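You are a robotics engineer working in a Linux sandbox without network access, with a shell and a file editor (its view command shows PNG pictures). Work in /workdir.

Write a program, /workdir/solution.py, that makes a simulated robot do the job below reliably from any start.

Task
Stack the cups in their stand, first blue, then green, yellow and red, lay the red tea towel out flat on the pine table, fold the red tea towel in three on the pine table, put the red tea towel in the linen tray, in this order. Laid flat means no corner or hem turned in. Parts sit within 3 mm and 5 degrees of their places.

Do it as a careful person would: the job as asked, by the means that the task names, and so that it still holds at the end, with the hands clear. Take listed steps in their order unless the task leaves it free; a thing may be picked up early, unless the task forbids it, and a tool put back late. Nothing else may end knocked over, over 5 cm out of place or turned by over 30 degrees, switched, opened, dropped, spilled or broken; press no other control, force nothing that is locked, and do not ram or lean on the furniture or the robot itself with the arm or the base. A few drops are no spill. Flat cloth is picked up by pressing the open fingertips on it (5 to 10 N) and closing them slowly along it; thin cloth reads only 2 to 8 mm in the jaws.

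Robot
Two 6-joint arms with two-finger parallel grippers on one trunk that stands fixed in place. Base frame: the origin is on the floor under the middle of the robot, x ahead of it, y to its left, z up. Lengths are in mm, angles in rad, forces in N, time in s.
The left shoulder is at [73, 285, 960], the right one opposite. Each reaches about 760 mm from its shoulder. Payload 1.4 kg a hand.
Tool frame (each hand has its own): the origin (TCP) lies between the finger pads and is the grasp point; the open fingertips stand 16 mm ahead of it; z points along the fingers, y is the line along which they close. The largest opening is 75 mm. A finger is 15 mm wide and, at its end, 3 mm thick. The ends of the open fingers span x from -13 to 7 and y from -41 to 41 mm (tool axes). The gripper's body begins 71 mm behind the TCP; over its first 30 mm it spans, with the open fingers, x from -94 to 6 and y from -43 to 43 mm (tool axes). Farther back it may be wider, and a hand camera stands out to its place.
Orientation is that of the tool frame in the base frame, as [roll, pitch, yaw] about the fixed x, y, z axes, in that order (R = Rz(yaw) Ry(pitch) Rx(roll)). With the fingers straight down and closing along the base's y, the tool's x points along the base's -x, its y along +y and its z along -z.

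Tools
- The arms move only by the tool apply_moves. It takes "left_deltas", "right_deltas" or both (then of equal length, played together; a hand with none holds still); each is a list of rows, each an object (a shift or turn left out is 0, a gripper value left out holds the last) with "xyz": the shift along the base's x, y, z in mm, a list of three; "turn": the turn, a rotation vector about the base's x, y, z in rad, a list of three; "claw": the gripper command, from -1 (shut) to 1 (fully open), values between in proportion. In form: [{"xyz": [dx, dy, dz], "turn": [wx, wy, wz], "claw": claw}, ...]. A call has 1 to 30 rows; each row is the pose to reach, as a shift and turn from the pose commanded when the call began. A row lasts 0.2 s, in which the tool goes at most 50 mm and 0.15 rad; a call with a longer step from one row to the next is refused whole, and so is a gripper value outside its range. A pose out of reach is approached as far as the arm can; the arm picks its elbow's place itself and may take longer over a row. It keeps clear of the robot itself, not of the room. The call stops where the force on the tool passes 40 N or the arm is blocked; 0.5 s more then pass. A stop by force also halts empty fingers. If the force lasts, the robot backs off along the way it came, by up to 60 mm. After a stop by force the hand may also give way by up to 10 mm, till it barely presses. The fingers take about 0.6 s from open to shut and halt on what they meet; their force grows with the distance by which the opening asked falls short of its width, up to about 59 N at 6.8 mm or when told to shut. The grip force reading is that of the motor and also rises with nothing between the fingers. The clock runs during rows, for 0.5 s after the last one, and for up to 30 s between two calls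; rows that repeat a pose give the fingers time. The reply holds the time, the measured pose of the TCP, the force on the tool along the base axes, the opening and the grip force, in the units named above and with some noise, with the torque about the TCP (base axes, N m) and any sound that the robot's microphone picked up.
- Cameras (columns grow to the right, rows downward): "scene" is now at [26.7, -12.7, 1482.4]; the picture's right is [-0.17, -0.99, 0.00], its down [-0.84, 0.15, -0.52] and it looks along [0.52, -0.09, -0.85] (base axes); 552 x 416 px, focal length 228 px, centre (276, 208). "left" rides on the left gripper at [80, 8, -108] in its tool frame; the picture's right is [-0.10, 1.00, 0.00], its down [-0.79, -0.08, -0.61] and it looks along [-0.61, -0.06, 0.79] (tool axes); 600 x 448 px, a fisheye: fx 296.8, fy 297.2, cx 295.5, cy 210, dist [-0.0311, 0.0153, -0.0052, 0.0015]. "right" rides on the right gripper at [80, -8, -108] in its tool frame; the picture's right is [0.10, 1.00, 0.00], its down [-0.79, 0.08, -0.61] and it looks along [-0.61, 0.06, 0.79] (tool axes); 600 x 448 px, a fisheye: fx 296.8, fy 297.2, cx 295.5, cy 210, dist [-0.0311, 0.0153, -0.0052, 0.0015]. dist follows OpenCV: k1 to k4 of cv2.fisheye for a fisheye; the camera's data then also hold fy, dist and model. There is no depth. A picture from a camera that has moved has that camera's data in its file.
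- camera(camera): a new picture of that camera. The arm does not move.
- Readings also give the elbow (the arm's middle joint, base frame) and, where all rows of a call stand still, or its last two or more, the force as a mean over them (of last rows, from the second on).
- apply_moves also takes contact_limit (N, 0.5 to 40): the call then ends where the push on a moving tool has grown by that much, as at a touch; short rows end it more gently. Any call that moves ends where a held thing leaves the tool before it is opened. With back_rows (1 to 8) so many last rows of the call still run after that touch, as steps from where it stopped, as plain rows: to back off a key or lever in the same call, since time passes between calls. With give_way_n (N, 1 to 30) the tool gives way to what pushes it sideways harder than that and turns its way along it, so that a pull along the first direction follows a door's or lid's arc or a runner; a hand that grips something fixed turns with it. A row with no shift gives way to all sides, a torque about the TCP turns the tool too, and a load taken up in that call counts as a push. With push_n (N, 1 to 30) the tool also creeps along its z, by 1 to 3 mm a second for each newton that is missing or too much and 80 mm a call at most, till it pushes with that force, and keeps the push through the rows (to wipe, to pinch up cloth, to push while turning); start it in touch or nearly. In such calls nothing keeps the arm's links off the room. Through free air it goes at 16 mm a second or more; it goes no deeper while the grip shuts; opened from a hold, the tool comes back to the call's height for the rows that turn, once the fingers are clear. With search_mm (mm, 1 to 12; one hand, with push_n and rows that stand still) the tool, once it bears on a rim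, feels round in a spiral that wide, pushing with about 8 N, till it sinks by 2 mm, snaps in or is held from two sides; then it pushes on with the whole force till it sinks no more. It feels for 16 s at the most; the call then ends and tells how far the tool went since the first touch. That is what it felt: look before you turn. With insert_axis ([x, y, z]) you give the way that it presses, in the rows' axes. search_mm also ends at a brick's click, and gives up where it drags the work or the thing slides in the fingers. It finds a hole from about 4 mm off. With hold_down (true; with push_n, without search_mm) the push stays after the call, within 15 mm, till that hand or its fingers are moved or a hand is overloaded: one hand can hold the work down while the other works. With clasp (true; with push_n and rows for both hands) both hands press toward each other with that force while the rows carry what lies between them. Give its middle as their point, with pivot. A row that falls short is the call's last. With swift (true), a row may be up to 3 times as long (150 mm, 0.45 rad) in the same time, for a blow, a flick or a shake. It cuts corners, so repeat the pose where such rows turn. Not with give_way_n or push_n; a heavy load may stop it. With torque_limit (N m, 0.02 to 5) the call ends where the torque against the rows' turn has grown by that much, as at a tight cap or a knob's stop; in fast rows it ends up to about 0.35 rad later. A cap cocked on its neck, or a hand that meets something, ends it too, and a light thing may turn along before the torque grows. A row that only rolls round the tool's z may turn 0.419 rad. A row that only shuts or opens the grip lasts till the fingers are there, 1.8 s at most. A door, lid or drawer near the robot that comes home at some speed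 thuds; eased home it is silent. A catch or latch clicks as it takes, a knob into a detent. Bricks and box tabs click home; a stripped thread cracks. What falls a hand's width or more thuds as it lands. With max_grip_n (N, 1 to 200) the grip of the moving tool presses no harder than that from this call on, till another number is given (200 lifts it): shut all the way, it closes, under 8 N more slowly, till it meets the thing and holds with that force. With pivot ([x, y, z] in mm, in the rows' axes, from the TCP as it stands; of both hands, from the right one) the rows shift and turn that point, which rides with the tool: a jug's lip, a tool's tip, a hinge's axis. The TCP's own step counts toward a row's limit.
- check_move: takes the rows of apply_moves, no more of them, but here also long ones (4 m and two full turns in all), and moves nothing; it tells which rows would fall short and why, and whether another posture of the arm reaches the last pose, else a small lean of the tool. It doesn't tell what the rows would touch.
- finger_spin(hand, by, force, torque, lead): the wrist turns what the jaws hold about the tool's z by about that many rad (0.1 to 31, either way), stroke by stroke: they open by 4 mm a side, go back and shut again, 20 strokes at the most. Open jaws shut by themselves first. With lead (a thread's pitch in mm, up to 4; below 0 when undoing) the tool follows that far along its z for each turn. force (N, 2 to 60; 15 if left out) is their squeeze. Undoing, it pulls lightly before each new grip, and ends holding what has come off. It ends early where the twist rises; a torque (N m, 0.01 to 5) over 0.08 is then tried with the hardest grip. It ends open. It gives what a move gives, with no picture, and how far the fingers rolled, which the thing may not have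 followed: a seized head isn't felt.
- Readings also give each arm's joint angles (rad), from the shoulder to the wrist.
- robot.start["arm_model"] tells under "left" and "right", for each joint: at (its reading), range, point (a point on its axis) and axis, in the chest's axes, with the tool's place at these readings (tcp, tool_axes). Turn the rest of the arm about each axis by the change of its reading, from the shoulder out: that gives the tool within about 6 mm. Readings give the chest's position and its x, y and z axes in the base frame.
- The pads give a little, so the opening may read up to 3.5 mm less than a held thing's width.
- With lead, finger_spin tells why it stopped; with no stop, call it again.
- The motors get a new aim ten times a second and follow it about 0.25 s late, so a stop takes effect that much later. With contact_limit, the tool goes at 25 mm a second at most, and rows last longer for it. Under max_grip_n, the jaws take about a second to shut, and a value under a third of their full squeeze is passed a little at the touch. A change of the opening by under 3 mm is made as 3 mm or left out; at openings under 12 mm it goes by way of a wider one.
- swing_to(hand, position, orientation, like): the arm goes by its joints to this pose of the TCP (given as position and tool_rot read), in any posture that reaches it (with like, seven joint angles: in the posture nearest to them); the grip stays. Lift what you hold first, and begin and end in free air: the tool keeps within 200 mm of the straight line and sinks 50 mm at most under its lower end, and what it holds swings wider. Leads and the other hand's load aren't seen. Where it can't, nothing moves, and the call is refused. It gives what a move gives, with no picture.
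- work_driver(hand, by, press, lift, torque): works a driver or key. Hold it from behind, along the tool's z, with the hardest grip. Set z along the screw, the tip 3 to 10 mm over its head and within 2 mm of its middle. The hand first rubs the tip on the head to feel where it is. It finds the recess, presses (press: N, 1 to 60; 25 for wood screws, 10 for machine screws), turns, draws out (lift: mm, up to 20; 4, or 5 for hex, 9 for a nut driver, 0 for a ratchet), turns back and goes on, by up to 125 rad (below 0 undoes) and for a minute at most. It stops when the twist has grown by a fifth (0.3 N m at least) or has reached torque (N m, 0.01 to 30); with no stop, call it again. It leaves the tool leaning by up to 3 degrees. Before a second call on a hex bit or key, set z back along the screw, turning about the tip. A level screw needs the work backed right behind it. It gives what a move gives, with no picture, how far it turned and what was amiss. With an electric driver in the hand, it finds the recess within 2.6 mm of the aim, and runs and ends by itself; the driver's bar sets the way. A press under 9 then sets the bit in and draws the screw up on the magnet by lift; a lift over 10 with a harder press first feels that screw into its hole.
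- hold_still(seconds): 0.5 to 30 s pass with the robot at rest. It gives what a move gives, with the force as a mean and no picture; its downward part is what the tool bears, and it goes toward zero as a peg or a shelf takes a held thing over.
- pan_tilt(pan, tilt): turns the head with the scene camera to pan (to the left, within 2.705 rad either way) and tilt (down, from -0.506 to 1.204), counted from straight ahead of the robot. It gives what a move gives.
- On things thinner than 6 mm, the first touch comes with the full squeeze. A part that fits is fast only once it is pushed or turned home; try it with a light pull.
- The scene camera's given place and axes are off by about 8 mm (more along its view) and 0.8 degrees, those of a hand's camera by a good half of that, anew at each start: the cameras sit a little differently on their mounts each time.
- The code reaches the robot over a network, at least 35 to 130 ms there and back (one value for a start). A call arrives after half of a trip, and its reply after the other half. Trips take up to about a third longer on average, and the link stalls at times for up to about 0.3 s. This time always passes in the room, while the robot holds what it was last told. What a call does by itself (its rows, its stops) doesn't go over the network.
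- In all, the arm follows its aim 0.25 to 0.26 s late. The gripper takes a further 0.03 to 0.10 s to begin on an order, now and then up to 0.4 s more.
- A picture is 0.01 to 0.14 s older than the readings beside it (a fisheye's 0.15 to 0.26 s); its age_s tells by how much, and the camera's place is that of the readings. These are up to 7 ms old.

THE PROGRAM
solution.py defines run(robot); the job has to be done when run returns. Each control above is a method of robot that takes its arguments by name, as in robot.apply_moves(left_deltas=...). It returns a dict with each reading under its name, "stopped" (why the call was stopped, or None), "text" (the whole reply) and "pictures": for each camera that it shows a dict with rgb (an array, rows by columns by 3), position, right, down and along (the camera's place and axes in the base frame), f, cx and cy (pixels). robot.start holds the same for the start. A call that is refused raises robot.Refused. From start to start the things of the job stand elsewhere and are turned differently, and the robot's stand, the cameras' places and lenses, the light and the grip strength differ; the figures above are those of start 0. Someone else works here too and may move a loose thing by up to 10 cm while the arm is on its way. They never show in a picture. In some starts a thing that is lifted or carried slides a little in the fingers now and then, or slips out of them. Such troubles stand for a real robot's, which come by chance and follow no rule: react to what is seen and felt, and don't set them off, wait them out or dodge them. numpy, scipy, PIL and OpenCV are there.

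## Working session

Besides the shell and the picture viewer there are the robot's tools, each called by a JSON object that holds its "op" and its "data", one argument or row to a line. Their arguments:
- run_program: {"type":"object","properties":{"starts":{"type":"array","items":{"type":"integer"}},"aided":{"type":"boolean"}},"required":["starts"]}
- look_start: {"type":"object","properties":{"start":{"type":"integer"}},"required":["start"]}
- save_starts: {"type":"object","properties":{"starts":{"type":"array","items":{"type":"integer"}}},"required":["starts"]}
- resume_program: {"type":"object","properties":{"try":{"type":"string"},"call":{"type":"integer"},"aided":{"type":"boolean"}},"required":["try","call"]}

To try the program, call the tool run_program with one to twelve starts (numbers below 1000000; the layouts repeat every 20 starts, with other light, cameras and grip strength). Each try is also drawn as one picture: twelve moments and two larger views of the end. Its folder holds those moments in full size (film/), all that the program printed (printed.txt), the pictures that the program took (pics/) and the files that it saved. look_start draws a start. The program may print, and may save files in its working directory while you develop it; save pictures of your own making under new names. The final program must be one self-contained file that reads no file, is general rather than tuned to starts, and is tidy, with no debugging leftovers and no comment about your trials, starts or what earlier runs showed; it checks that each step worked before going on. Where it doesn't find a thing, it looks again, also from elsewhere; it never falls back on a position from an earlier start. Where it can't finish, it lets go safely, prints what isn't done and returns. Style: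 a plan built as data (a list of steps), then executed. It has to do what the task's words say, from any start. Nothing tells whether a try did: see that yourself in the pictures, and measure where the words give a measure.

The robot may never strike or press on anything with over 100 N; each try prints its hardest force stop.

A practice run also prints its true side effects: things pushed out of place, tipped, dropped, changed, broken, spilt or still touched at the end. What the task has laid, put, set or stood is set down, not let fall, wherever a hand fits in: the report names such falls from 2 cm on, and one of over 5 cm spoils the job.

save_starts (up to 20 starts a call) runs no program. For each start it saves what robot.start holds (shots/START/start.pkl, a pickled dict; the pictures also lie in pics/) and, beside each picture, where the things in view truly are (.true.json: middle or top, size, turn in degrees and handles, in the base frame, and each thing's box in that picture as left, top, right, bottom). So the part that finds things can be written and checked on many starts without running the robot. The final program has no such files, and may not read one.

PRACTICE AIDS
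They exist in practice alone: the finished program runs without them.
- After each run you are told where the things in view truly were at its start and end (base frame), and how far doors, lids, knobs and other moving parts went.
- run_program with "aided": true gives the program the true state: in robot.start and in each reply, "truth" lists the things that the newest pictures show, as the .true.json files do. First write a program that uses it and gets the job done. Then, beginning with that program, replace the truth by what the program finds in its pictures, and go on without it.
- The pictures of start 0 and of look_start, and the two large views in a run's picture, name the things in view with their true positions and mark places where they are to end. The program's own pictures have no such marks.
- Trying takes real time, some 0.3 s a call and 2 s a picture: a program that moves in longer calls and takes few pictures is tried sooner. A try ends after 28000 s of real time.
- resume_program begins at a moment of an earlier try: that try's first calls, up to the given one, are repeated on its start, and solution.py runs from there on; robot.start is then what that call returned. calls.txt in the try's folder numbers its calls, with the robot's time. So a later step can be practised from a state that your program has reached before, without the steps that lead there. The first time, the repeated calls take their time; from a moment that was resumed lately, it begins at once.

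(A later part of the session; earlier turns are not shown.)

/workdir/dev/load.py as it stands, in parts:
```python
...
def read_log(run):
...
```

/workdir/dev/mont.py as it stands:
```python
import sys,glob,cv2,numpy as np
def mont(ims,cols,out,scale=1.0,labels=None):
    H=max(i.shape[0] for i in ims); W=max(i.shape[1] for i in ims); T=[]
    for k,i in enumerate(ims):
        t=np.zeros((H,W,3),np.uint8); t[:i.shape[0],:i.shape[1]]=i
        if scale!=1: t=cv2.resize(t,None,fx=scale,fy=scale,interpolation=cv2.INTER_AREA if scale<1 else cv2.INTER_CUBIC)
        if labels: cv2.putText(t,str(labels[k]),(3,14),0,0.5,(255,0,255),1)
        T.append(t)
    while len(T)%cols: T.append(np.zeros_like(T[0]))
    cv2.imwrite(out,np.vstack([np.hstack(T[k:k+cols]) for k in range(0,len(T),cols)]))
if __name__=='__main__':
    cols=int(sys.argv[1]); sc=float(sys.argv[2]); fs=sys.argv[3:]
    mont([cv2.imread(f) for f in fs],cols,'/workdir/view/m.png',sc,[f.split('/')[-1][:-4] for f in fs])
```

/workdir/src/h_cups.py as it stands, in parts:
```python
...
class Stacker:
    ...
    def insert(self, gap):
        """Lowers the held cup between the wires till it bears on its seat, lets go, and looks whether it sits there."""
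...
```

View /workdir/view/m.png

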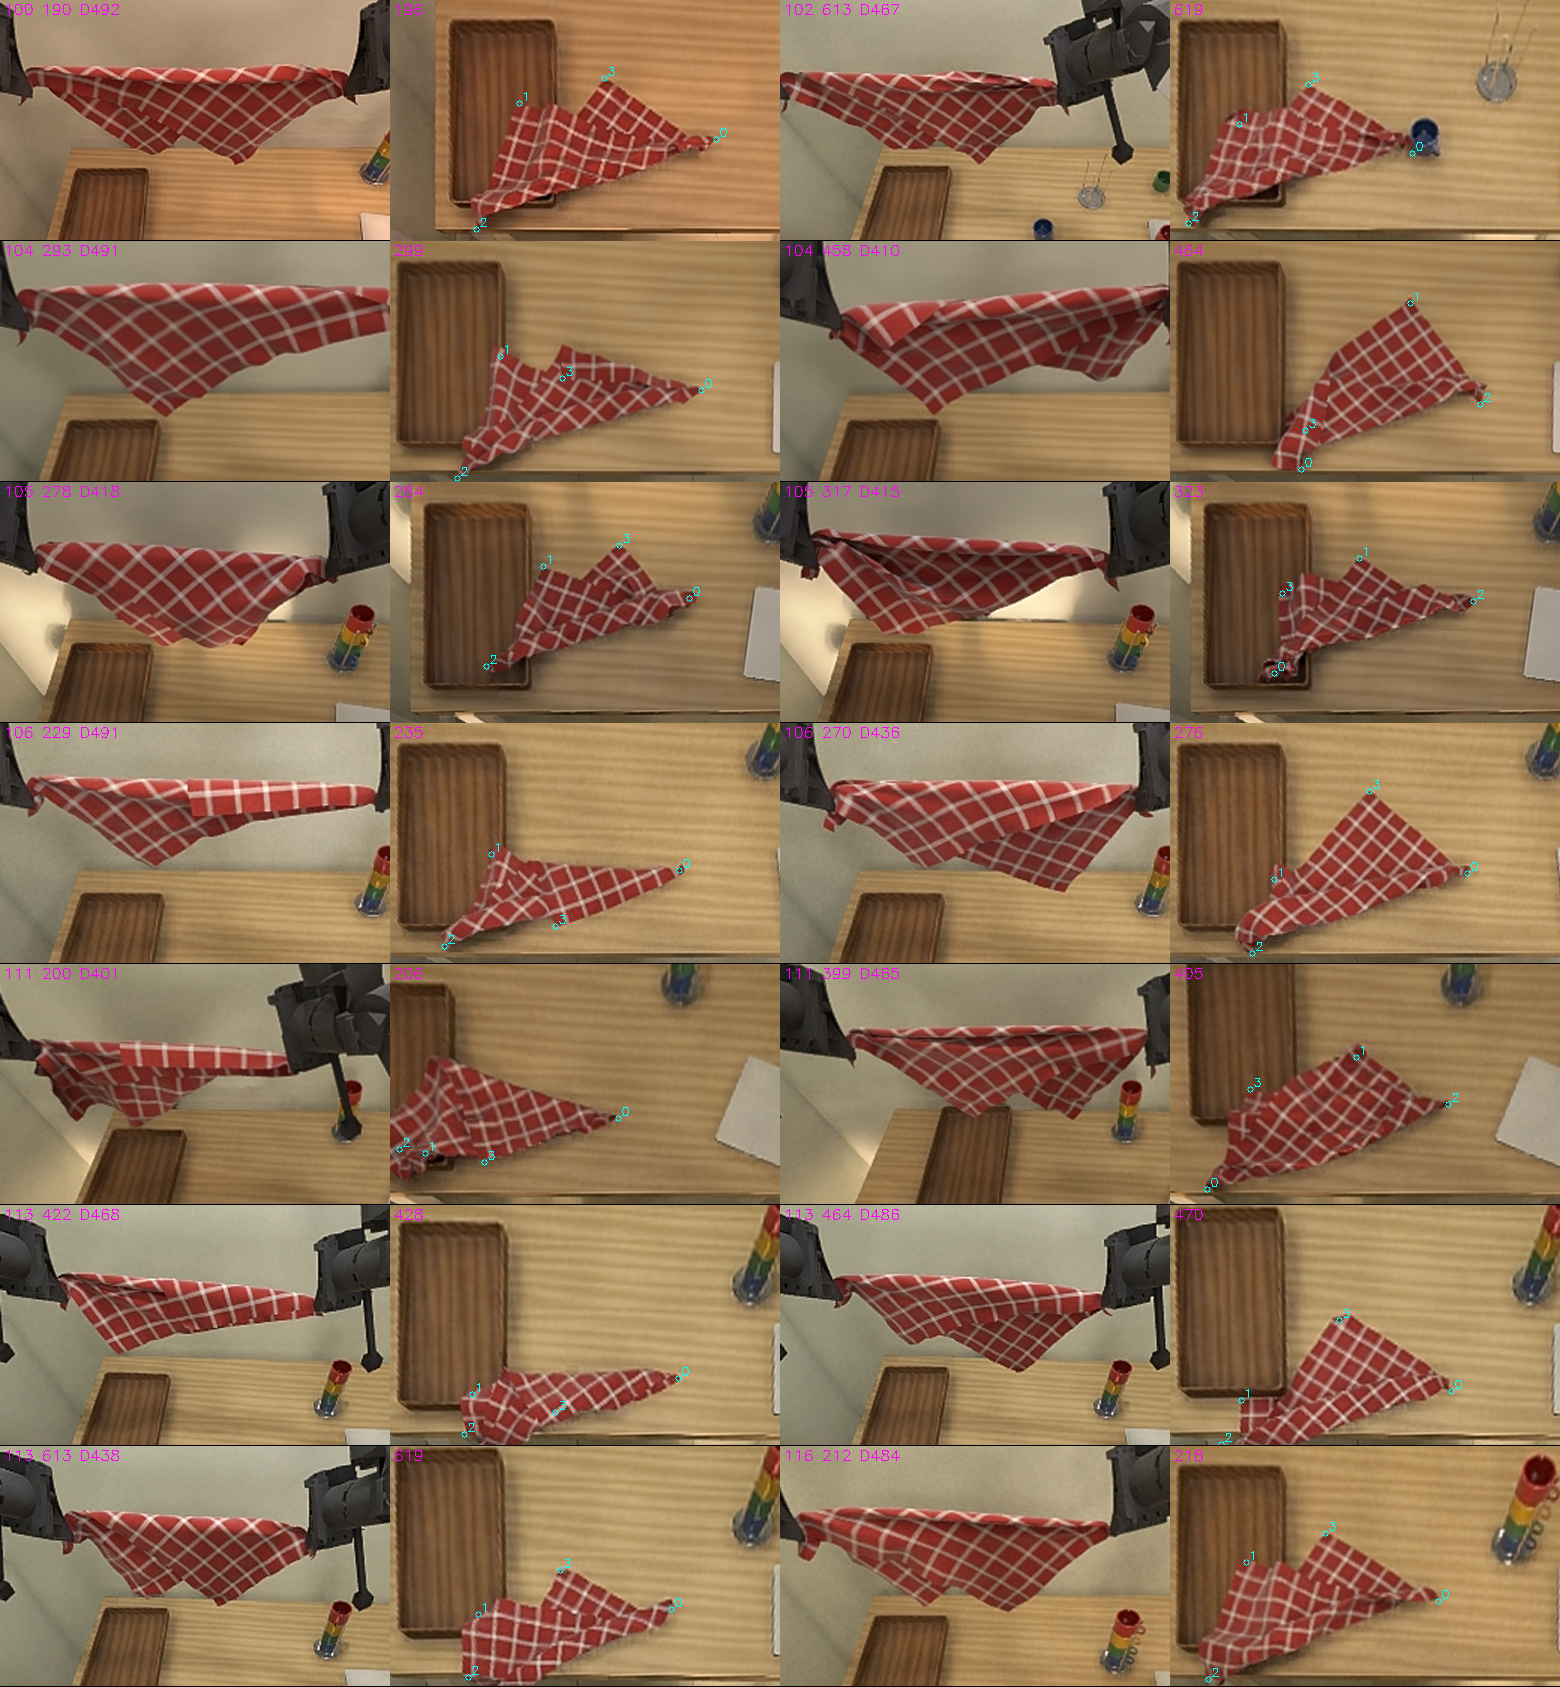

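```bash
cd /workdir; python3 dev/crowns.py 032; cp view/m.png view/m1.png; python3 dev/crowns.py 032 14; cp view/m.png view/m2.png
```

```text
(no output)
```

View /workdir/view/m1.png

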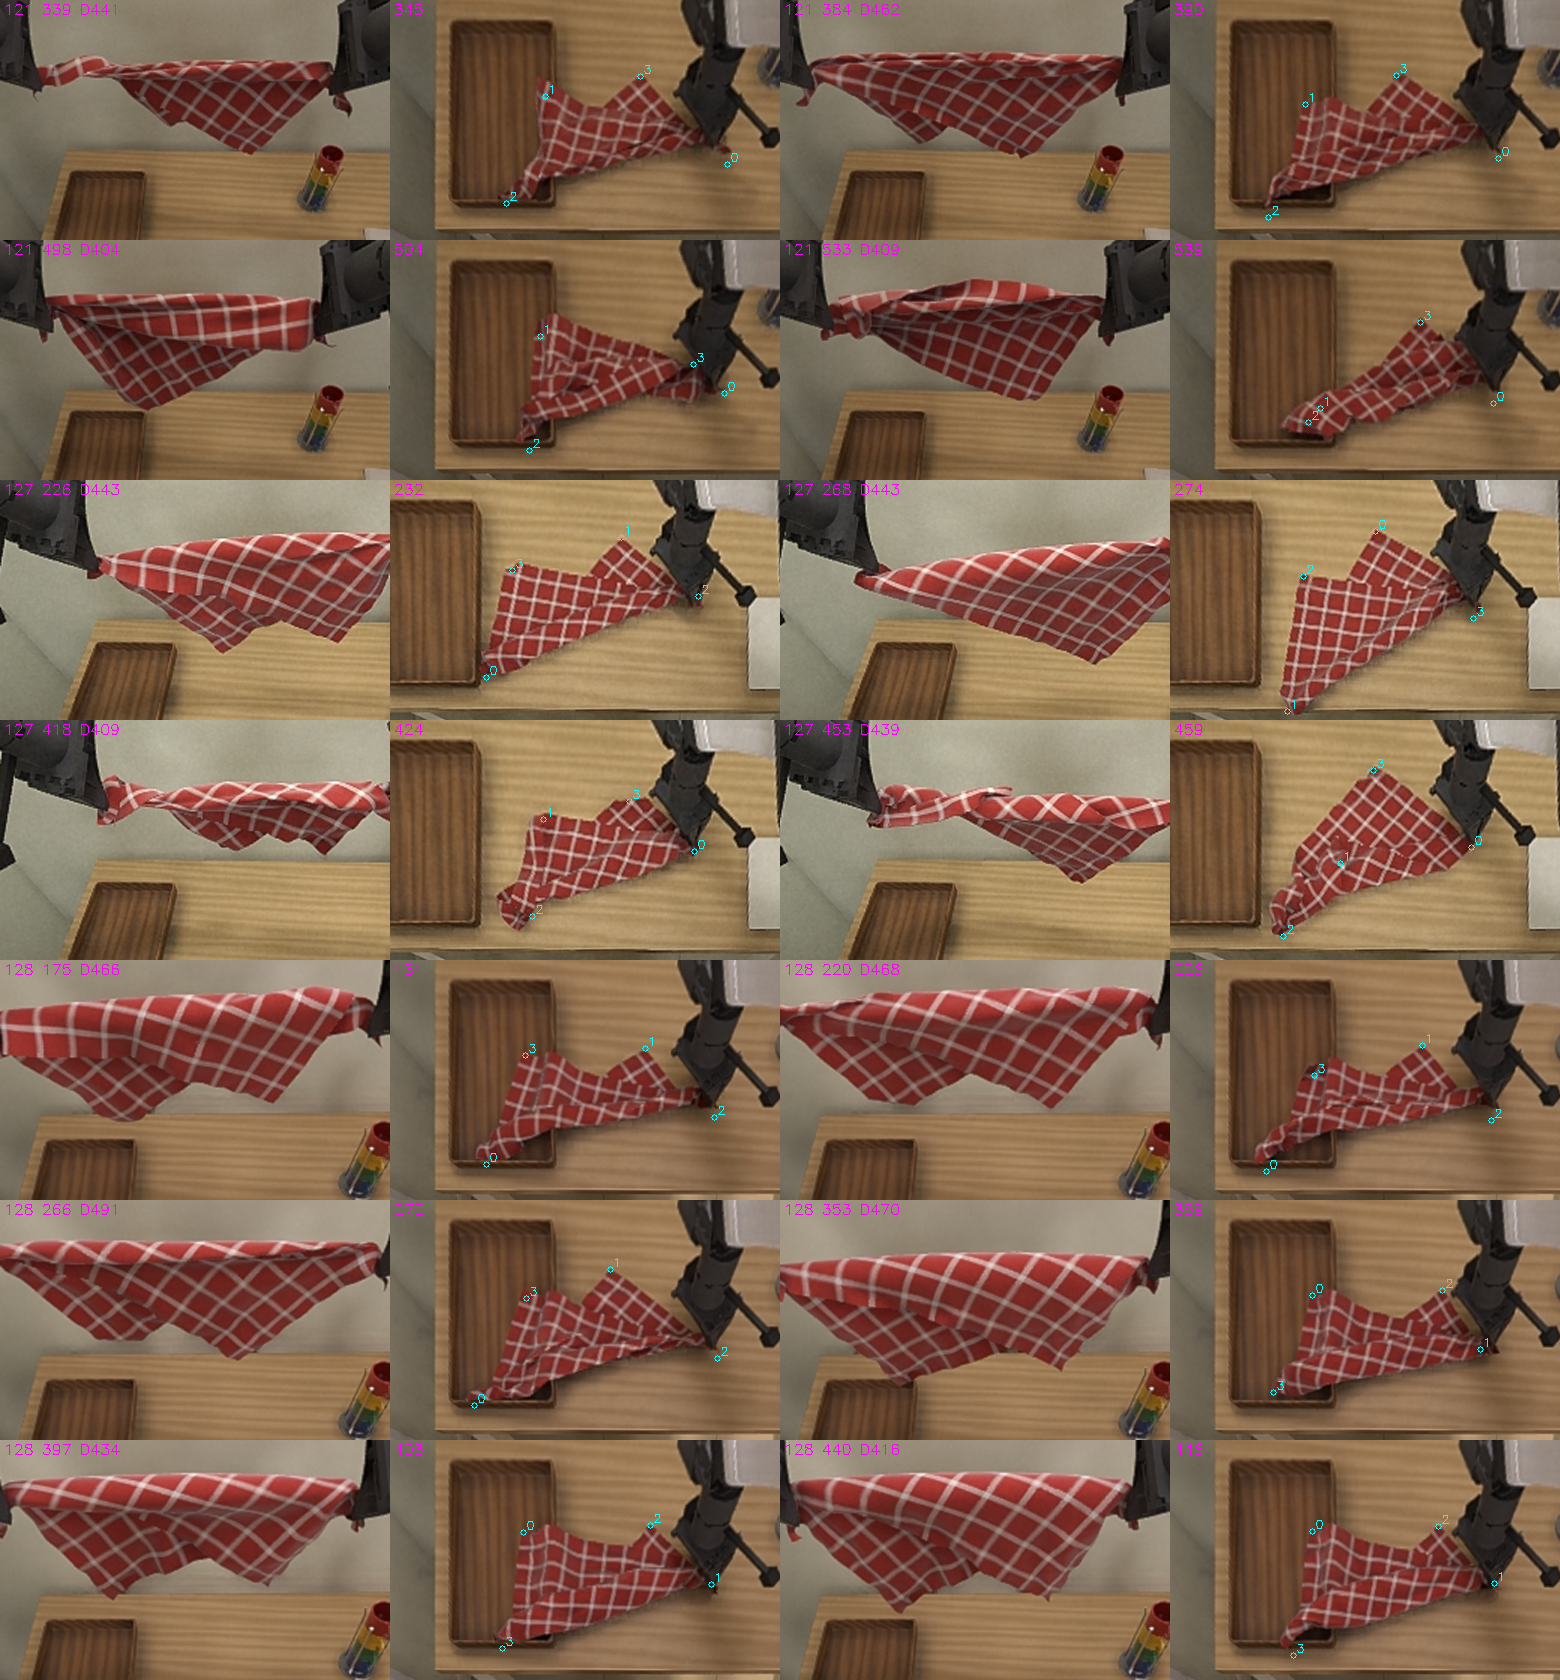

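```bash
cd /workdir; cat dev/sumt.py; python3 dev/sumt.py 031; python3 dev/sumt.py 032; ls runs | cut -d_ -f1 | uniq -c | tail -14
```

```text
import sys,glob,re
for d in sorted(glob.glob('/workdir/runs/%s_*'%sys.argv[1])):
    out=[]
    try: L=open(d+'/trace.txt').read().splitlines()
    except: continue
    for l in L:
        p=l.split()
        if len(p)<3: continue
        if p[2]=='SURVEY':
            m=re.search(r'TRUE (\S+)',l); out.append('[%s:%s]'%(p[0],m.group(1)[-3:] if m else p[3]))
        elif p[2]=='PINCH': out.append(p[3][0].upper()+('%.0f'%float(p[-1]) if float(p[-1])>0.8 else 'x'))
        elif p[2]=='HANG': out.append('H%.0f'%float(p[3]))
        elif p[2]=='end': out.append('e%.0f'%float(l.split(']')[2].split()[0]))
        elif p[2]=='DIAGONAL': out.append('D%.0f'%float(p[3]))
        elif p[2] in('SLIP','FAIL'): out.append('<%s %s>'%(p[0],' '.join(p[3:])[:40]))
        elif p[2]=='[stopped]' and 'force' in l: out.append('!F%s'%p[0])
        elif p[2]=='DO': out.append('{%s}'%p[3])
    print(d.split('start')[-1],' '.join(out))
100 [154:.22] L4 [166:.25] R3 [176:.25] L3 D492 [196:.49] e241 {toward} L3 R2 [216:.66] e285 {away} L2 R2 [234:.00] [235:.00] L2 R2 [255:.37] [256:.37] L4 [274:.35]
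102 <71 the blue cup does not go into the stand> <114 the blue cup does not go into the stand> <156 the blue cup does not go into the stand> <198 the blue cup does not go into the stand> <241 the blue cup does not go into the stand> <284 the blue cup does not go into the stand> [310:.19] L3 <362 the blue cup does not go into the stand> <409 the blue cup does not go into the stand> <453 the blue cup does not go into the stand> <496 the blue cup does not go into the stand> <540 the blue cup does not go into the stand> [565:.13] L7 [577:.14] <577 the right hand has no room to pinch> [578:.14] L3 [590:.27] R3 [600:.27] L2 D467 [619:.44] e239 {toward} <622 the towel is not where it was> [627:.44] e235 {toward} L2 R3 <639 time limit>
103 <136 the right hand was stopped on its way> <180 the green cup is not where it was> <222 the green cup is not where it was> <264 the green cup is not where it was> <306 the green cup is not where it was> <348 the green cup is not where it was> <390 the green cup is not where it was> <432 the green cup is not where it was> <474 the green cup is not where it was> <516 the green cup is not where it was> <558 the green cup is not where it was> <600 the green cup is not where it was> <642 the green cup is not where it was> [663:.21] L4 [675:.23] R2 [686:.22] L3 D365 [702:.18] R4 D343 [718:.18] L3 D364 <731 no two opposite corners were found> [737:.19] L4 [749:.29] R3 [759:.19] L5 D343 <773 time limit>
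104 <96 the blue cup does not go into the stand> <148 the green cup is not where it was> [257:.20] L8 [269:.28] R3 [279:.25] L2 D491 [299:.43] e282 {toward} L2 R2 [317:.54] e278 {away} L2 R3 [336:.93] e284 {toward} L3 R2 [354:.54] e282 {away} L3 R2 [372:.94] e284 {toward} L2 R2 [390:.56] e287 {away} L3 R2 [408:.95] L2 [420:.25] R3 [430:.24] L3 D376 [447:.29] R3 D410 [464:.46] e224 {toward} Lx R2 L3 <495 the towel slipped> [501:.36] e255 {toward} L4 R3 [519:.43] Lx Lx Lx <545 the fingers do not catch the towel> [549:.43] Lx Lx Lx <577 the fingers do not catch the towel> [581:.43] Lx Lx <599 time limit>
105 <103 the blue cup does not go into the stand> [245:.24] L3 [257:.22] R5 [267:.21] L3 D418 [284:.34] e183 L4 [296:.24] R3 [306:.22] L4 D415 [323:.35] e238 {toward} L2 R3 [342:.70] e276 {away} L2 R3 [361:.00] [362:.00] L2 R2 [382:.37] [383:.37] L4 [401:.33]
106 <148 the red cup is not where it was> [193:.23] L4 [205:.22] R3 [215:.30] L2 D491 [235:.32] L4 [247:.25] R3 [258:.18] L3 D436 [276:.46] e248 {toward} L2 R2 [293:.61] e272 {away} L3 R2 [312:.00] [313:.00] L3 R2 [333:.37] [334:.37] L4 [351:.33]
111 [166:.21] L4 [178:.23] R2 [189:.24] L2 D401 [206:.44] e337 L8 <219 the towel slipped> [223:.38] e252 {toward} <226 the towel is not where it was> [230:.38] e253 {toward} L7 R4 !F247 !F250 !F253 <255 the towel slipped> [261:.24] L8 [273:.27] R3 [283:.17] Lx Lx Lx Lx <338 the fingers do not catch the towel> [348:.26] L4 [360:.19] R3 [370:.25] L2 D352 [386:.25] R2 D465 [405:.49] e206 {toward} Lx R2 Lx L2 [444:.50] e216 {away} L7 R2 [464:.76] e199 {toward} L2 R2 [485:.52] e229 {away} L8 R2 <503 the right hand cannot reach [645. -52. 7>
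113 <92 the blue cup does not go into the stand> <121 the blue cup is not where it was> <148 the blue cup is not where it was> <175 the blue cup is not where it was> <202 the blue cup is not where it was> <229 the blue cup is not where it was> <343 the red cup does not go into the stand> [387:.20] L4 [399:.23] R2 [409:.23] L3 D468 [428:.30] L3 [440:.27] R2 [450:.25] L3 D486 [470:.44] e248 {toward} L2 R2 [489:.62] e281 {away} L3 R2 [508:.98] e278 {toward} L3 R3 [525:.52] e277 {away} L2 R2 [543:.96] e279 {toward} L2 R2 [560:.54] e267 {away} L2 R3 [579:.98] L2 [591:.22] R2 [601:.24] L3 D438 [619:.40] e222 {toward} <624 time limit>
116 <69 the green cup is not where it was> [176:.21] L4 [188:.24] R2 [198:.30] L2 D484 [218:.50] e246 {toward} L2 R2 [236:.64] e282 {away} L2 R2 [254:.00] [255:.00] L2 R2 [275:.42] [276:.42] L5 [293:.39]
119 <159 the yellow cup is not where it was> <225 the red cup is not seen on its seat> [284:.23] L4 [296:.24] Rx Rx Rx Rx <336 the fingers do not catch the towel> [340:.24] L4 [352:.16] Rx Rx Rx Rx <392 the fingers do not catch the towel> [396:.17] L5 [408:.16] <408 the right hand has no room to pinch> [409:.16] L5 [421:.16] <421 the right hand has no room to pinch> [422:.16] L8 [434:.17] <434 the right hand has no room to pinch> [435:.17] L8 [447:.18] <447 the right hand has no room to pinch> [448:.18] L8 [460:.17] <460 the right hand has no room to pinch> [461:.17] L9 [473:.19] <473 the right hand has no room to pinch> [474:.19] L6 [486:.20] <486 the right hand has no room to pinch> [487:.20] L11 [499:.29] R3 [509:.25] L2 D433 [527:.48] e215 {toward} L2 R4 [547:.43] e193 {away} L2 R3 [566:.82] e245 {toward} L2 R9 [584:.40] e210 {away} L3 R3 <594 time limit>
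121 <59 the blue cup does not go into the stand> [271:.19] {hem} L8 [283:.19] L2 [293:.12] R3 <301 the left hand cannot reach [631. 97. 957> [304:.14] {hem} L5 [317:.17] L3 [327:.23] R4 D441 [345:.36] e338 <345 the left hand has no room to pinch> [349:.38] {hem} L4 [361:.24] L3 [371:.22] R4 D462 [390:.42] e237 L2 H192 [407:.30] {hem} L3 [419:.16] L7 [429:.09] <429 the right hand has no room to pinch> [436:.13] {hem} L6 [448:.13] L3 [458:.10] <458 the right hand has no room to pinch> [465:.14] {hem} L4 [477:.15] L2 [487:.26] R3 D404 [504:.37] e336 [507:.17] L4 [522:.21] R3 D409 [539:.31] e201 <539 the left hand has no room to pinch> [543:.32] {hem} <549 time limit>
127 [161:.18] {hem} L3 [173:.31] L3 [183:.23] R4 D382 [200:.17] L2 [214:.29] R3 D443 [232:.44] e192 L2 H167 [256:.30] R2 D443 [274:.53] e243 L2 H226 [292:.42] e153 {hem} L2 [304:.42] L2 [314:.26] R3 D356 [330:.17] L4 [345:.20] R3 D386 [362:.24] L4 [376:.28] R2 D378 [393:.20] L2 [407:.24] R2 D409 [424:.40] e172 [427:.21] L3 [441:.23] R2 D439 [459:.47] e245 L3 H226 [477:.56] e243 {away} L2 R2 H179 [496:.87] e269 {toward} L2 R2 H224 [515:.54] e245 {away} <517 time limit>
128 [140:.19] {hem} L3 [152:.19] L3 [162:.27] R2 D466 [181:.38] e338 <181 the left hand has no room to pinch> [185:.39] {hem} L3 [197:.33] L3 [207:.32] R2 D468 [226:.35] e331 <226 the left hand has no room to pinch> [230:.36] {hem} L3 [242:.27] L2 [252:.25] R3 D491 [272:.46] e254 L2 H239 [289:.38] e128 {hem} L5 [301:.20] L4 [311:.09] <311 the right hand has no room to pinch> [318:.13] {hem} L4 [330:.18] L2 [340:.32] R4 D470 [359:.40] e340 <359 the left hand has no room to pinch> [363:.42] {hem} L3 [375:.21] L3 [385:.27] R3 D434 [403:.45] e338 <403 the left hand has no room to pinch> [407:.48] {hem} L2 [419:.21] L3 [429:.29] R3 D416 [446:.43] e340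 [449:.21] L3 [463:.27] R2 D437 [481:.48] e338 [484:.21] L2 <497 time limit>
129 [191:.21] {hem} L6 [203:.23] L3 [213:.21] R2 D465 [232:.46] e339 [235:.25] L2 [249:.30] R2 D443 [267:.44] e338 [270:.23] L2 [284:.28] R2 D441 [302:.42] e227 L2 H191 [321:.32] {hem} L4 [333:.32] L3 [343:.28] R2 D469 [362:.43] e239 L2 H209 [380:.46] e177 {hem} L2 [392:.35] L2 [403:.25] R3 D433 [421:.33] e229 L3 H202 [439:.51] e245 {away} L2 R3 H189 [458:.97] [459:.97] L2 R2 [485:.37] [486:.37] L5 [503:.35]
130 <32 the blue cup is not where it was> [180:.18] {hem} L4 [192:.24] L2 [202:.28] R2 D493 [222:.31] e148 [225:.30] L3 [239:.27] R7 D487 [259:.50] e228 L2 H206 [277:.36] {hem} L4 [289:.16] L3 [300:.16] R3 D343 [316:.29] L2 [330:.35] R3 D459 [349:.40] e216 [352:.22] L3 [366:.20] R2 D340 [382:.29] L3 [396:.21] R3 D464 [415:.40] e245 L2 H220 [433:.36] {hem} L4 [445:.37] L2 [456:.20] R3 D336 [472:.20] L4 [486:.21] R4 D380 [503:.23] L2 [517:.28] R2 D435 <533 time limit>
131 <115 the right hand was stopped on its way> [176:.21] {hem} L4 [188:.25] L2 [198:.32] R3 D487 [218:.43] e247 L2 H199 [235:.45] e205 {hem} L3 [247:.19] L3 [257:.23] R2 D337 [274:.24] L3 [288:.27] R2 D413 [305:.44] e158 [308:.23] L4 [322:.20] R3 D378 [339:.21] L3 [353:.26] R3 D351 [369:.17] L3 [383:.29] R3 D464 [402:.38] e232 [405:.24] L3 <416 no hem was found> [423:.16] {hem} L6 [435:.31] L3 [445:.22] R5 D345 [461:.23] L3 [475:.22] R5 D413 [492:.39] e339 <492 the left hand has no room to pinch> [496:.41] {hem} L3 [508:.22] L3 [518:.28] R3 <530 time limit>
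132 [168:.22] {hem} L3 [180:.23] L3 [190:.27] R2 D495 [210:.47] e241 L2 H212 [228:.44] e163 {hem} L2 [240:.31] L3 [250:.15] R3 D355 [267:.24] L2 [281:.36] R2 D461 [300:.41] e203 L2 <318 the towel slipped> [327:.20] {hem} L7 [339:.19] L2 [349:.24] R4 D460 [368:.29] e166 [371:.19] L4 [386:.19] R4 D341 [402:.22] Lx L3 [428:.35] R2 D495 [448:.52] e254 L2 H211 [465:.47] e188 {hem} L3 [477:.16] L3 [487:.15] R4 D342 [504:.17] L1 [519:.28] R2 D490 <539 time limit>
134 <134 the yellow cup is not where it was> [212:.19] {hem} L3 [224:.27] L3 [234:.30] R2 D468 [253:.44] e335 [256:.22] L2 [270:.26] R2 D490 [290:.45] e242 L2 H217 [308:.35] {hem} L2 [320:.16] L7 [330:.19] R2 D359 [347:.29] L2 [361:.21] R2 D415 [378:.42] e207 <378 the left hand has no room to pinch> [382:.48] {hem} L2 [394:.38] L3 [405:.23] R3 D396 [423:.19] L2 [437:.25] R3 D376 [454:.20] L4 [468:.22] R4 D363 [484:.23] Lx Lx Lx Lx <535 the fingers do not catch the towel> [550:.17] {hem} L8 [562:.28] L4 [572:.19] <577 time limit>
135 <126 the yellow cup does not go into the stan> [206:.22] {hem} L4 [218:.27] L2 [228:.24] R3 D493 [248:.42] e338 <248 the left hand has no room to pinch> [252:.42] {hem} L2 [264:.29] L3 [274:.24] R2 D490 [294:.42] e223 L2 H225 [314:.46] e217 {hem} L2 [326:.34] L2 [337:.19] R3 D363 [354:.27] L2 [368:.25] R3 D431 [386:.40] e340 <388 the left hand has no room to pinch> [395:.42] {hem} Lx L4 [417:.22] L3 [427:.23] R3 D461 [446:.36] e337 [449:.29] L3 [463:.25] R3 D376 [480:.24] L3 [494:.28] R10 D388 [511:.18] L3 [525:.23] R2 D379 [542:.16] <549 time limit>
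137 [159:.21] {hem} L3 [171:.26] L3 [181:.25] R5 D416 [198:.46] e336 [201:.18] L3 [215:.22] R3 D397 [233:.20] L3 [247:.31] R3 D465 [266:.40] e337 [269:.18] L6 [284:.19] R3 D391 [301:.27] L3 [316:.19] R2 D412 [333:.34] e168 [336:.24] L4 <347 no hem was found> [354:.17] {hem} L3 [366:.21] L2 [376:.25] R2 D496 [396:.48] e238 L1 H264 [416:.59] e279 {away} Lx R2 L2 H205 [444:.97] e289 {toward} L2 R2 H223 [462:.47] e283 {away} L3 R3 H220 [481:.97] e285 {toward} L2 R2 H225 [500:.52] e270 {away} L4 R2 H221 [520:.96] {hem} L2 <528 time limit>
138 <65 the right hand was stopped on its way> [219:.19] {hem} L3 [231:.18] L5 [241:.10] <243 the right hand has no room to pinch> [253:.15] {hem} L4 [265:.25] L3 [275:.26] R2 D441 [293:.42] e244 L2 H217 [311:.39] e148 {hem} L3 [323:.39] L4 [334:.16] R2 D432 [352:.35] e195 [355:.32] L2 [369:.30] R3 D459 [388:.31] e241 [391:.24] L2 [405:.29] R3 D443 [423:.46] e338 <423 the left hand has no room to pinch> [427:.50] {hem} L3 [439:.19] L4 [449:.09] <449 the right hand has no room to pinch> [456:.18] {hem} L8 [468:.16] L7 [478:.10] <478 the right hand has no room to pinch> [485:.12] {hem} L6 [497:.15] L8 [507:.08] <507 the right hand has no room to pinch> [514:.16] {hem} L6 <524 time limit>
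139 <122 the right hand was stopped on its way> [183:.23] {hem} L4 [195:.22] L2 [205:.22] R2 D390 [222:.25] L4 [236:.22] R2 D434 [254:.39] e338 [257:.24] L3 [271:.26] R3 D461 [290:.34] e340 [293:.24] L3 [307:.26] R2 D434 [325:.38] e219 L2 H195 [343:.25] {hem} L2 [355:.28] L2 [365:.27] R3 D365 [381:.27] L4 [395:.27] R2 D411 [412:.37] e205 L2 H214 [431:.40] e271 {away} L4 R4 H222 [451:.37] {hem} L2 [463:.27] L2 [473:.40] R2 D492 [493:.47] e337 [496:.22] L3 [510:.25] R2 D391 [527:.21] L3 [541:.23] <547 time limit>
      6 019
      6 020
      1 021
     12 022
      1 023
      1 024
      1 025
      1 026
      1 027
      1 028
      1 029
      1 030
     10 031
     12 032
```

```bash
cd /workdir; for x in 032_start131:115 032_start139:122 032_start138:65 031_start103:136; do r=${x%:*}; c=${x#*:}; echo == $r; awk -v c=$c '$1>=c-14 && $1<=c+2' runs/$r/trace.txt | cut -c1-260; done; cat dev/load.py
```

```text
== 032_start131
101 195s down 52.8 [-0.8 -0.9  5.1]
104 198s see yellow [ 465.  -245.7  748. ] y-147 t0.0 m0.93 [ 463.4 -246.6  754.7] y-147 t1.6 m0.96 True
106 204s fill yellow [0.89]
106 204s fill red [0.95]
106 204s tinge [674.2 -97.1 740. ] [0.73]
106 204s standspots [[-7.8  1.7  0. ]]
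106 204s ADVANCE yellow 1 []
108 209s see yellow [ 463.9 -247.   754.7] y-147 t0.0 m0.96 [ 465.5 -248.3  751.5] y-147 t2.0 m0.98 True
110 211s see yellow [ 466.3 -248.1  751.5] y-147 t0.0 m0.98 [ 466.7 -247.6  752.3] y-147 t0.9 m0.94 True
112 214s shut 4.8 [44.9 -0.  29.1]
114 217s [stopped] stopped in row 7 (right hand): the held thing left the tool; the commanded pose is now the measured one
115 218s SLIP the right hand was stopped on its way
== 032_start139
110 196s see green [ 731.7 -146.   785. ] y-159 t0.0 m0.00 [ 729.5 -149.5  787.7] y-159 t1.5 m0.58 [3.2 2.5 2.7]
111 198s DONE stack the green cup
113 202s fill yellow [0.7]
113 202s fill red [0.86]
113 202s tinge [ 720.5 -149.5  740. ] [0.87]
113 202s standspots [[-11.1  -3.5   0. ]]
113 202s ADVANCE yellow 2 []
115 208s see yellow [ 436.3 -116.3  747.5] y-179 t0.0 m0.88 [ 439.1 -114.3  745.6] y-179 t2.5 m0.99 True
117 210s see yellow [ 440.1 -114.3  745.6] y-179 t0.0 m0.99 [ 440.6 -115.   747.4] y-179 t0.5 m0.92 True
119 213s shut 5.0 [44.7 -0.  29.4]
121 216s [stopped] stopped in row 5 (right hand): the held thing left the tool; the commanded pose is now the measured one
122 217s SLIP the right hand was stopped on its way
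== 032_start138
53 101s see blue [ 555.8 -397.5  740. ] y-166 t0.0 m0.93 [ 558.  -394.3  746.9] y-166 t1.9 m0.93 True
55 107s fill blue [0.73]
55 107s fill green [0.88]
55 107s fill yellow [0.87]
55 107s fill red [0.9]
55 107s standspots [[  -6.6    1.8    2.2] [-215.8 -253.9    2.2] [-213.2 -127.9    2.2]]
55 107s ADVANCE blue 1 []
57 112s see blue [ 558.7 -394.7  746.9] y-166 t0.0 m0.93 [ 559.3 -395.2  742.5] y-166 t1.7 m1.00 True
59 114s see blue [ 560.  -395.1  742.5] y-166 t0.0 m1.00 [ 566.1 -394.4  744.6] y-166 t1.4 m0.92 True
62 119s shut 5.0 [45.2 -0.  27.8]
64 122s [stopped] stopped in row 5 (right hand): the held thing left the tool; the commanded pose is now the measured one
65 122s SLIP the right hand was stopped on its way
== 031_start103
125 208s cup_at green [ 362.4 -137.6  740. ] 0.91 [0.92, 0.96, 0.98, 1.0]
125 208s cup_at yellow [ 414.1 -341.7  740. ] 0.95 [0.96, 0.97, 0.99, 0.99, 0.99, 0.99]
125 208s cup_at red [ 341.9 -465.6  740. ] 0.9 [0.72, 0.81, 0.98, 0.98, 0.99]
125 208s tinge [ 574.3 -218.   740. ] []
125 208s stand_at [ 574.3 -218.   740. ] [ 586.7 -214.9  741. ] y-0 t0.0 m0.77 [ 589.2 -214.   740.8] y0 t0.0 m0.89 [ 584.  -216.9  741.1] y-0 t0.0 m0.59 [ 585.4 -214.   741.5] y0 t0.0 m0.81 [ 580.2 -222.5  741.5] y-0 t0.0 m0.24
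125 208s fill green [0.0, 0.0, 0.0, 0.0, 0.0, 0.0, 0.0, 0.0]
125 208s found green [ 362.3 -139.   740. ] y-124 t2.2 m0.91 True
125 208s found yellow [ 411.4 -339.5  745. ] y-162 t2.0 m0.95 True
125 208s found red [ 347.6 -462.8  746.2] y-152 t9.8 m0.90 True
125 208s STOCK [ 590.1 -214.5  740. ] y6 t0.0 m0.00 ['blue']
125 208s ADVANCE green 2 []
127 217s see green [ 362.3 -139.   740. ] y-124 t2.2 m0.91 [ 364.3 -134.9  740.6] y-124 t1.6 m1.00 True
129 220s see green [ 364.8 -134.5  740.6] y-124 t0.0 m1.00 [ 364.  -135.2  743.5] y-124 t0.1 m0.83 True
133 225s shut 5.0 [44.  -0.  28.9]
135 228s [stopped] stopped in row 5 (right hand): the held thing left the tool; the commanded pose is now the measured one
136 229s SLIP the right hand was stopped on its way
import glob,sys
sys.path.insert(0,'/workdir/dev')
for _f in sorted(glob.glob('/workdir/src/*.py')): exec(compile(open(_f).read(),_f,'exec'))
import pickle,json,time
from mont import mont
np.set_printoptions(precision=2,suppress=True,linewidth=200)
def read_pose(r,h): return np.array(r[h+'_position'],float),Rotation.from_euler('xyz',r[h+'_tool_rot']).as_matrix()
def dots(im,px,col=(255,255,0),s=1,o=(0,0),r=1):
    for u in (np.asarray(px).reshape(-1,2)-o+.5)*s-.5:
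        if np.all(np.abs(u)<5000): cv2.circle(im,tuple(np.round(u*8).astype(int)),int(r*8),col,-1,cv2.LINE_AA,3)
def crop(v,c,w,s):
    x,y=np.clip(np.round(c),0,[599,447]).astype(int); im=cv2.copyMakeBorder(v.rgb[...,::-1],w,w+60,w,w+60,0)[y:y+2*w,x:x+2*w]
    return cv2.resize(im,None,fx=s,fy=s,interpolation=cv2.INTER_CUBIC),(x-w,y-w)
TR=[]; LOUD=[False]
def trace(*a):
    TR.append(a)
    if LOUD[0]: print(*[('%s y%.0f t%.1f m%.2f'%(x.position.round(1),np.degrees(x.yaw),np.degrees(x.tilt),x.match) if isinstance(x,Body) else x) for x in a if not isinstance(x,View)])
def read_log(run):
    import os
    if os.path.exists('/workdir/runs/%s/log.pkl'%run): return pickle.load(open('/workdir/runs/%s/log.pkl'%run,'rb'))
    f=open('/workdir/runs/%s/log.pk2'%run,'rb'); log=[]
    while True:
        try: e=pickle.load(f)
        except Exception: return log
        if e[0]>len(log): log=log+[None]*(e[0]-len(log))
        log.append(e[1:])
def load_views(run,upto=None):
    """all pictures of a logged run as uncalibrated Views (with .truth, .idx)"""
    log=read_log(run); V=[]; arms=None
    for i,e in enumerate(log):
        if e is None: continue
        n,kw,r=e
        if arms is None: cal=Calibration(); arms={h:Arm(h,r,cal) for h in HANDS}
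        if 'left_position' in r:
            for h in HANDS:
                a=arms[h]
                for row in kw.get(h+'_deltas',[]): a.drag(inverse(h,a.aim[0]+row['xyz'],rot(row['turn'])@a.aim[1])[0],JOINT_FRICTION[0])
                if kw.get(h+'_deltas'): a.aim=(a.aim[0]+row['xyz'],rot(row['turn'])@a.aim[1])
                a.read(r)
                if n=='swing_to' and kw['hand']==h: a.aim=a.reading
            last=r
        for name,p in r.get('pictures',{}).items():
            if upto is not None and i not in upto: continue
            v=View(name,p,arms.get(name))
            v.truth=r.get('truth'); v.idx=i; v.last=last; V.append(v)
    return log,V
def truth_of(V,name):
    for v in V:
        t=[t for t in v.truth or [] if name in t['name']]
        if t: return t
def cal_views(run,upto=None):
    log,V=load_views(run,upto); cal=Calibration(); c,t=pickle.load(open('/workdir/runs/%s/cal2.pkl'%run,'rb')); cal.__dict__.update(c)
    for v in V: cal.finish(v)
    return log,{v.idx:v for v in V},cal,Slab(**t)
```

```bash
cd /workdir; cat > dev/drop.py <<'E'
import sys; sys.path.insert(0,'/workdir/dev')
from load import *
for run,c in (('032_start131',114),('032_start139',121),('032_start138',64),('031_start103',135)):
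    log=read_log(run); print('==',run)
    for i in range(c-2,c+4):
        n,kw,r=log[i]
        if 'right_deltas' in kw: print(i,'rows',len(kw['right_deltas']),[np.round(x['xyz']).astype(int).tolist() for x in kw['right_deltas']][:12],[round(float(np.linalg.norm(x['turn'])),2) for x in kw['right_deltas']][:12])
        if 'right_position' in r: print(i,n,r['clock'],r['right_position'],r['right_opening'],r['right_grip_force'],r['right_contact_force'],[l for l in r['text'].splitlines() if 'sound' in l or 'hear' in l or 'thud' in l])
    for e in log[c:c+40]:
        t=[t for t in e[2].get('truth') or [] if 'cup' in t['name']]
        if t and e[2].get('pictures') and 'scene' in e[2]['pictures']: print([(x['name'],x['centre'],x.get('tilt')) for x in t]); break
E
python3 dev/drop.py; grep -i -h -E "fell|drop|broke|slip" runs/032_start131/*.txt runs/032_start139/*.txt runs/032_start138/*.txt | grep -v trace | head -20; ls runs/032_start131 | head -30
```

```text
== 032_start131
112 rows 3 [[0, 0, 0], [0, 0, 0], [0, 0, 0]] [0.0, 0.0, 0.0]
112 apply_moves 214.2 [430.7, -270.6, 774.0] 4.8 58.8 [-1.7, -0.1, 0.3] []
113 rows 4 [[3, -4, 18], [3, 0, 27], [2, 0, 37], [2, 0, 37]] [0.02, 0.02, 0.02, 0.02]
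113 apply_moves 215.6 [426.1, -270.3, 799.5] 4.8 58.7 [-0.2, 0.0, -2.4] []
114 rows 23 [[3, 0, 25], [2, 0, 45], [1, 0, 65], [0, 0, 86], [0, 0, 106], [-1, 0, 126], [-1, 0, 126], [21, 4, 121], [43, 10, 125], [65, 18, 128], [86, 28, 130], [107, 40, 132]] [0.02, 0.02, 0.02, 0.02, 0.02, 0.02, 0.02, 0.07, 0.14, 0.21, 0.27, 0.34]
114 apply_moves 217.4 [429.7, -271.3, 927.9] 0.0 45.4 [-0.3, -0.4, -1.8] []
115 swing_to 218.2 [429.7, -271.8, 927.7] 0.0 45.2 [-0.2, 0.0, 0.2] ['heard: crash']
116 rows 3 [[0, 0, 0], [0, 0, 0], [0, 0, 0]] [0.0, 0.0, 0.0]
116 apply_moves 219.6 [429.7, -271.7, 927.7] 30.0 0.0 [-0.8, -0.3, 0.5] []
117 rows 7 [[-12, -8, 4], [-22, -15, 4], [-19, -15, 23], [-20, -15, 37], [-21, -15, 50], [-21, -15, 64], [-21, -15, 64]] [0.02, 0.02, 0.04, 0.04, 0.04, 0.04, 0.04]
117 apply_moves 221.6 [408.2, -286.5, 985.1] 30.0 0.0 [0.4, 0.3, -1.7] []
[('wire cup stand', [678.0, -100.0, 815.0], 0), ('stacking cup', [669.0, -98.0, 769.0], 0), ('stacking cup', [670.0, -97.0, 808.0], 0), ('stacking cup', [-4672.0, -9056.0, -59985.0], 77), ('stacking cup', [372.0, -207.0, 771.0], 0)]
== 032_start139
119 rows 3 [[0, 0, 0], [0, 0, 0], [0, 0, 0]] [0.0, 0.0, 0.0]
119 apply_moves 212.9 [391.5, -111.5, 777.2] 5.0 51.9 [-1.2, 0.3, 1.1] []
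120 rows 5 [[-3, -3, 10], [3, 1, 22], [3, 1, 29], [2, 2, 36], [2, 2, 36]] [0.01, 0.02, 0.02, 0.02, 0.02]
120 apply_moves 214.4 [387.8, -114.2, 800.7] 5.0 52.3 [0.5, 0.6, -2.8] []
121 rows 21 [[2, 4, 29], [1, 4, 50], [1, 4, 72], [1, 3, 94], [0, 3, 116], [0, 3, 116], [26, 7, 113], [52, 13, 119], [78, 17, 124], [104, 18, 129], [130, 17, 132], [157, 13, 135]] [0.03, 0.03, 0.03, 0.03, 0.03, 0.03, 0.02, 0.05, 0.08, 0.11, 0.14, 0.17]
121 apply_moves 216.0 [392.6, -108.5, 915.8] 0.0 39.8 [1.0, -1.1, -1.7] ['heard: thud, thud']
122 swing_to 216.8 [392.7, -109.0, 915.4] 0.0 40.2 [-0.3, 0.1, 0.1] []
123 rows 3 [[0, 0, 0], [0, 0, 0], [0, 0, 0]] [0.0, 0.0, 0.0]
123 apply_moves 218.1 [392.7, -109.0, 915.4] 30.0 0.2 [0.3, -0.1, 0.3] []
124 rows 7 [[-14, -1, 3], [-27, -1, 2], [-23, 3, 23], [-23, 2, 37], [-23, 2, 51], [-24, 2, 64], [-24, 2, 64]] [0.02, 0.02, 0.04, 0.04, 0.04, 0.04, 0.04]
124 apply_moves 220.1 [368.5, -107.9, 973.7] 30.0 0.0 [-0.2, -0.7, 0.1] []
[('wire cup stand', [725.0, -147.0, 815.0], 0), ('stacking cup', [717.0, -150.0, 769.0], 0), ('stacking cup', [718.0, -151.0, 808.0], 0), ('stacking cup', [165.0, -74.0, 72.0], 42), ('stacking cup', [333.0, -349.0, 767.0], 18)]
== 032_start138
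62 rows 3 [[0, 0, 0], [0, 0, 0], [0, 0, 0]] [0.0, 0.0, 0.0]
62 apply_moves 118.6 [522.9, -400.1, 764.3] 5.0 56.0 [-0.5, -0.3, 0.1] []
63 rows 4 [[-5, 2, 8], [0, -1, 21], [0, -1, 31], [0, -1, 31]] [0.01, 0.01, 0.01, 0.01]
63 apply_moves 120.0 [521.7, -400.5, 789.9] 5.0 56.3 [1.2, -1.5, -2.2] []
64 rows 20 [[0, -3, 26], [-1, -3, 47], [-1, -3, 67], [-2, -3, 88], [-2, -3, 109], [-3, -2, 130], [-4, -2, 150], [-4, -2, 150], [5, 19, 136], [12, 37, 133], [18, 55, 132], [23, 74, 131]] [0.01, 0.01, 0.01, 0.01, 0.01, 0.01, 0.01, 0.01, 0.07, 0.13, 0.2, 0.26]
64 apply_moves 121.6 [523.0, -402.1, 887.1] 0.0 43.2 [1.9, 0.0, -0.8] []
65 swing_to 122.3 [523.1, -401.7, 886.7] 0.0 43.0 [0.1, -0.1, 0.0] []
66 rows 3 [[0, 0, 0], [0, 0, 0], [0, 0, 0]] [0.0, 0.0, 0.0]
66 apply_moves 123.7 [523.1, -401.6, 886.8] 29.9 0.0 [0.3, 0.4, 0.0] []
67 rows 7 [[-11, -4, 10], [-23, -7, 10], [-23, -8, 25], [-23, -8, 39], [-24, -7, 53], [-24, -7, 67], [-24, -7, 67]] [0.03, 0.03, 0.02, 0.02, 0.02, 0.02, 0.02]
67 apply_moves 125.7 [496.3, -407.5, 946.7] 29.9 0.0 [0.0, 1.3, -1.5] []
[('wire cup stand', [599.0, -246.0, 815.0], 0), ('stacking cup', [476.0, -421.0, 763.0], 0), ('stacking cup', [249.0, -382.0, 771.0], 0), ('stacking cup', [468.0, -309.0, 763.0], 0), ('stacking cup', [283.0, -478.0, 771.0], 0)]
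== 031_start103
133 rows 3 [[0, 0, 0], [0, 0, 0], [0, 0, 0]] [0.0, 0.0, 0.0]
133 apply_moves 224.9 [331.6, -168.9, 779.7] 5.0 52.8 [-0.3, 0.5, 0.7] []
134 rows 4 [[-3, -5, 8], [0, 0, 21], [0, 0, 31], [0, 0, 31]] [0.02, 0.0, 0.0, 0.0]
134 apply_moves 226.4 [331.5, -169.4, 809.4] 5.0 53.4 [1.9, -0.7, -4.3] []
135 rows 17 [[0, 0, 22], [-1, 0, 45], [-1, 0, 67], [-2, 0, 89], [-3, 0, 111], [-3, 0, 133], [-3, 0, 133], [30, -8, 132], [61, -15, 135], [92, -22, 137], [123, -29, 138], [153, -36, 138]] [0.01, 0.01, 0.01, 0.01, 0.01, 0.01, 0.01, 0.13, 0.25, 0.38, 0.5, 0.63]
135 apply_moves 228.1 [329.8, -169.6, 915.7] 0.0 41.1 [0.7, 0.5, -2.1] []
136 swing_to 228.9 [329.8, -169.8, 915.5] 0.0 41.0 [0.6, -0.2, -1.0] []
137 rows 3 [[0, 0, 0], [0, 0, 0], [0, 0, 0]] [0.0, 0.0, 0.0]
137 apply_moves 230.4 [329.8, -169.9, 915.5] 30.1 0.0 [0.3, -1.0, -0.1] []
138 rows 7 [[-10, -11, 1], [-17, -22, 1], [-13, -22, 20], [-13, -22, 34], [-14, -22, 48], [-14, -22, 62], [-14, -22, 62]] [0.01, 0.01, 0.03, 0.03, 0.03, 0.03, 0.03]
138 apply_moves 232.4 [314.6, -191.0, 971.1] 30.1 0.1 [0.0, 0.9, -1.7] []
[('wire cup stand', [587.0, -213.0, 815.0], 0), ('stacking cup', [578.0, -214.0, 769.0], 0), ('stacking cup', [397.0, -206.0, 761.0], 90), ('stacking cup', [400.0, -338.0, 771.0], 0), ('stacking cup', [342.0, -465.0, 766.0], 13)]
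115 218s SLIP the right hand was stopped on its way
416 870s SLIP no hem was found
492 1058s SLIP the left hand has no room to pinch
122 217s SLIP the right hand was stopped on its way
65 122s SLIP the right hand was stopped on its way
243 434s SLIP the right hand has no room to pinch
423 876s SLIP the left hand has no room to pinch
449 944s SLIP the right hand has no room to pinch
478 1028s SLIP the right hand has no room to pinch
507 1108s SLIP the right hand has no room to pinch
cal2.pkl
calls.txt
film
film.png
log.pk2
pics
printed.txt
solution.py
states.pkl
t032_see.jpg
t040_see.jpg
t044_see.jpg
t046_see.jpg
t051_both.jpg
t060_see.jpg
t065_see.jpg
t073_see.jpg
t077_see.jpg
t079_see.jpg
t084_both.jpg
t092_see.jpg
t097_see.jpg
t104_see.jpg
t108_see.jpg
t110_see.jpg
trace.txt
```

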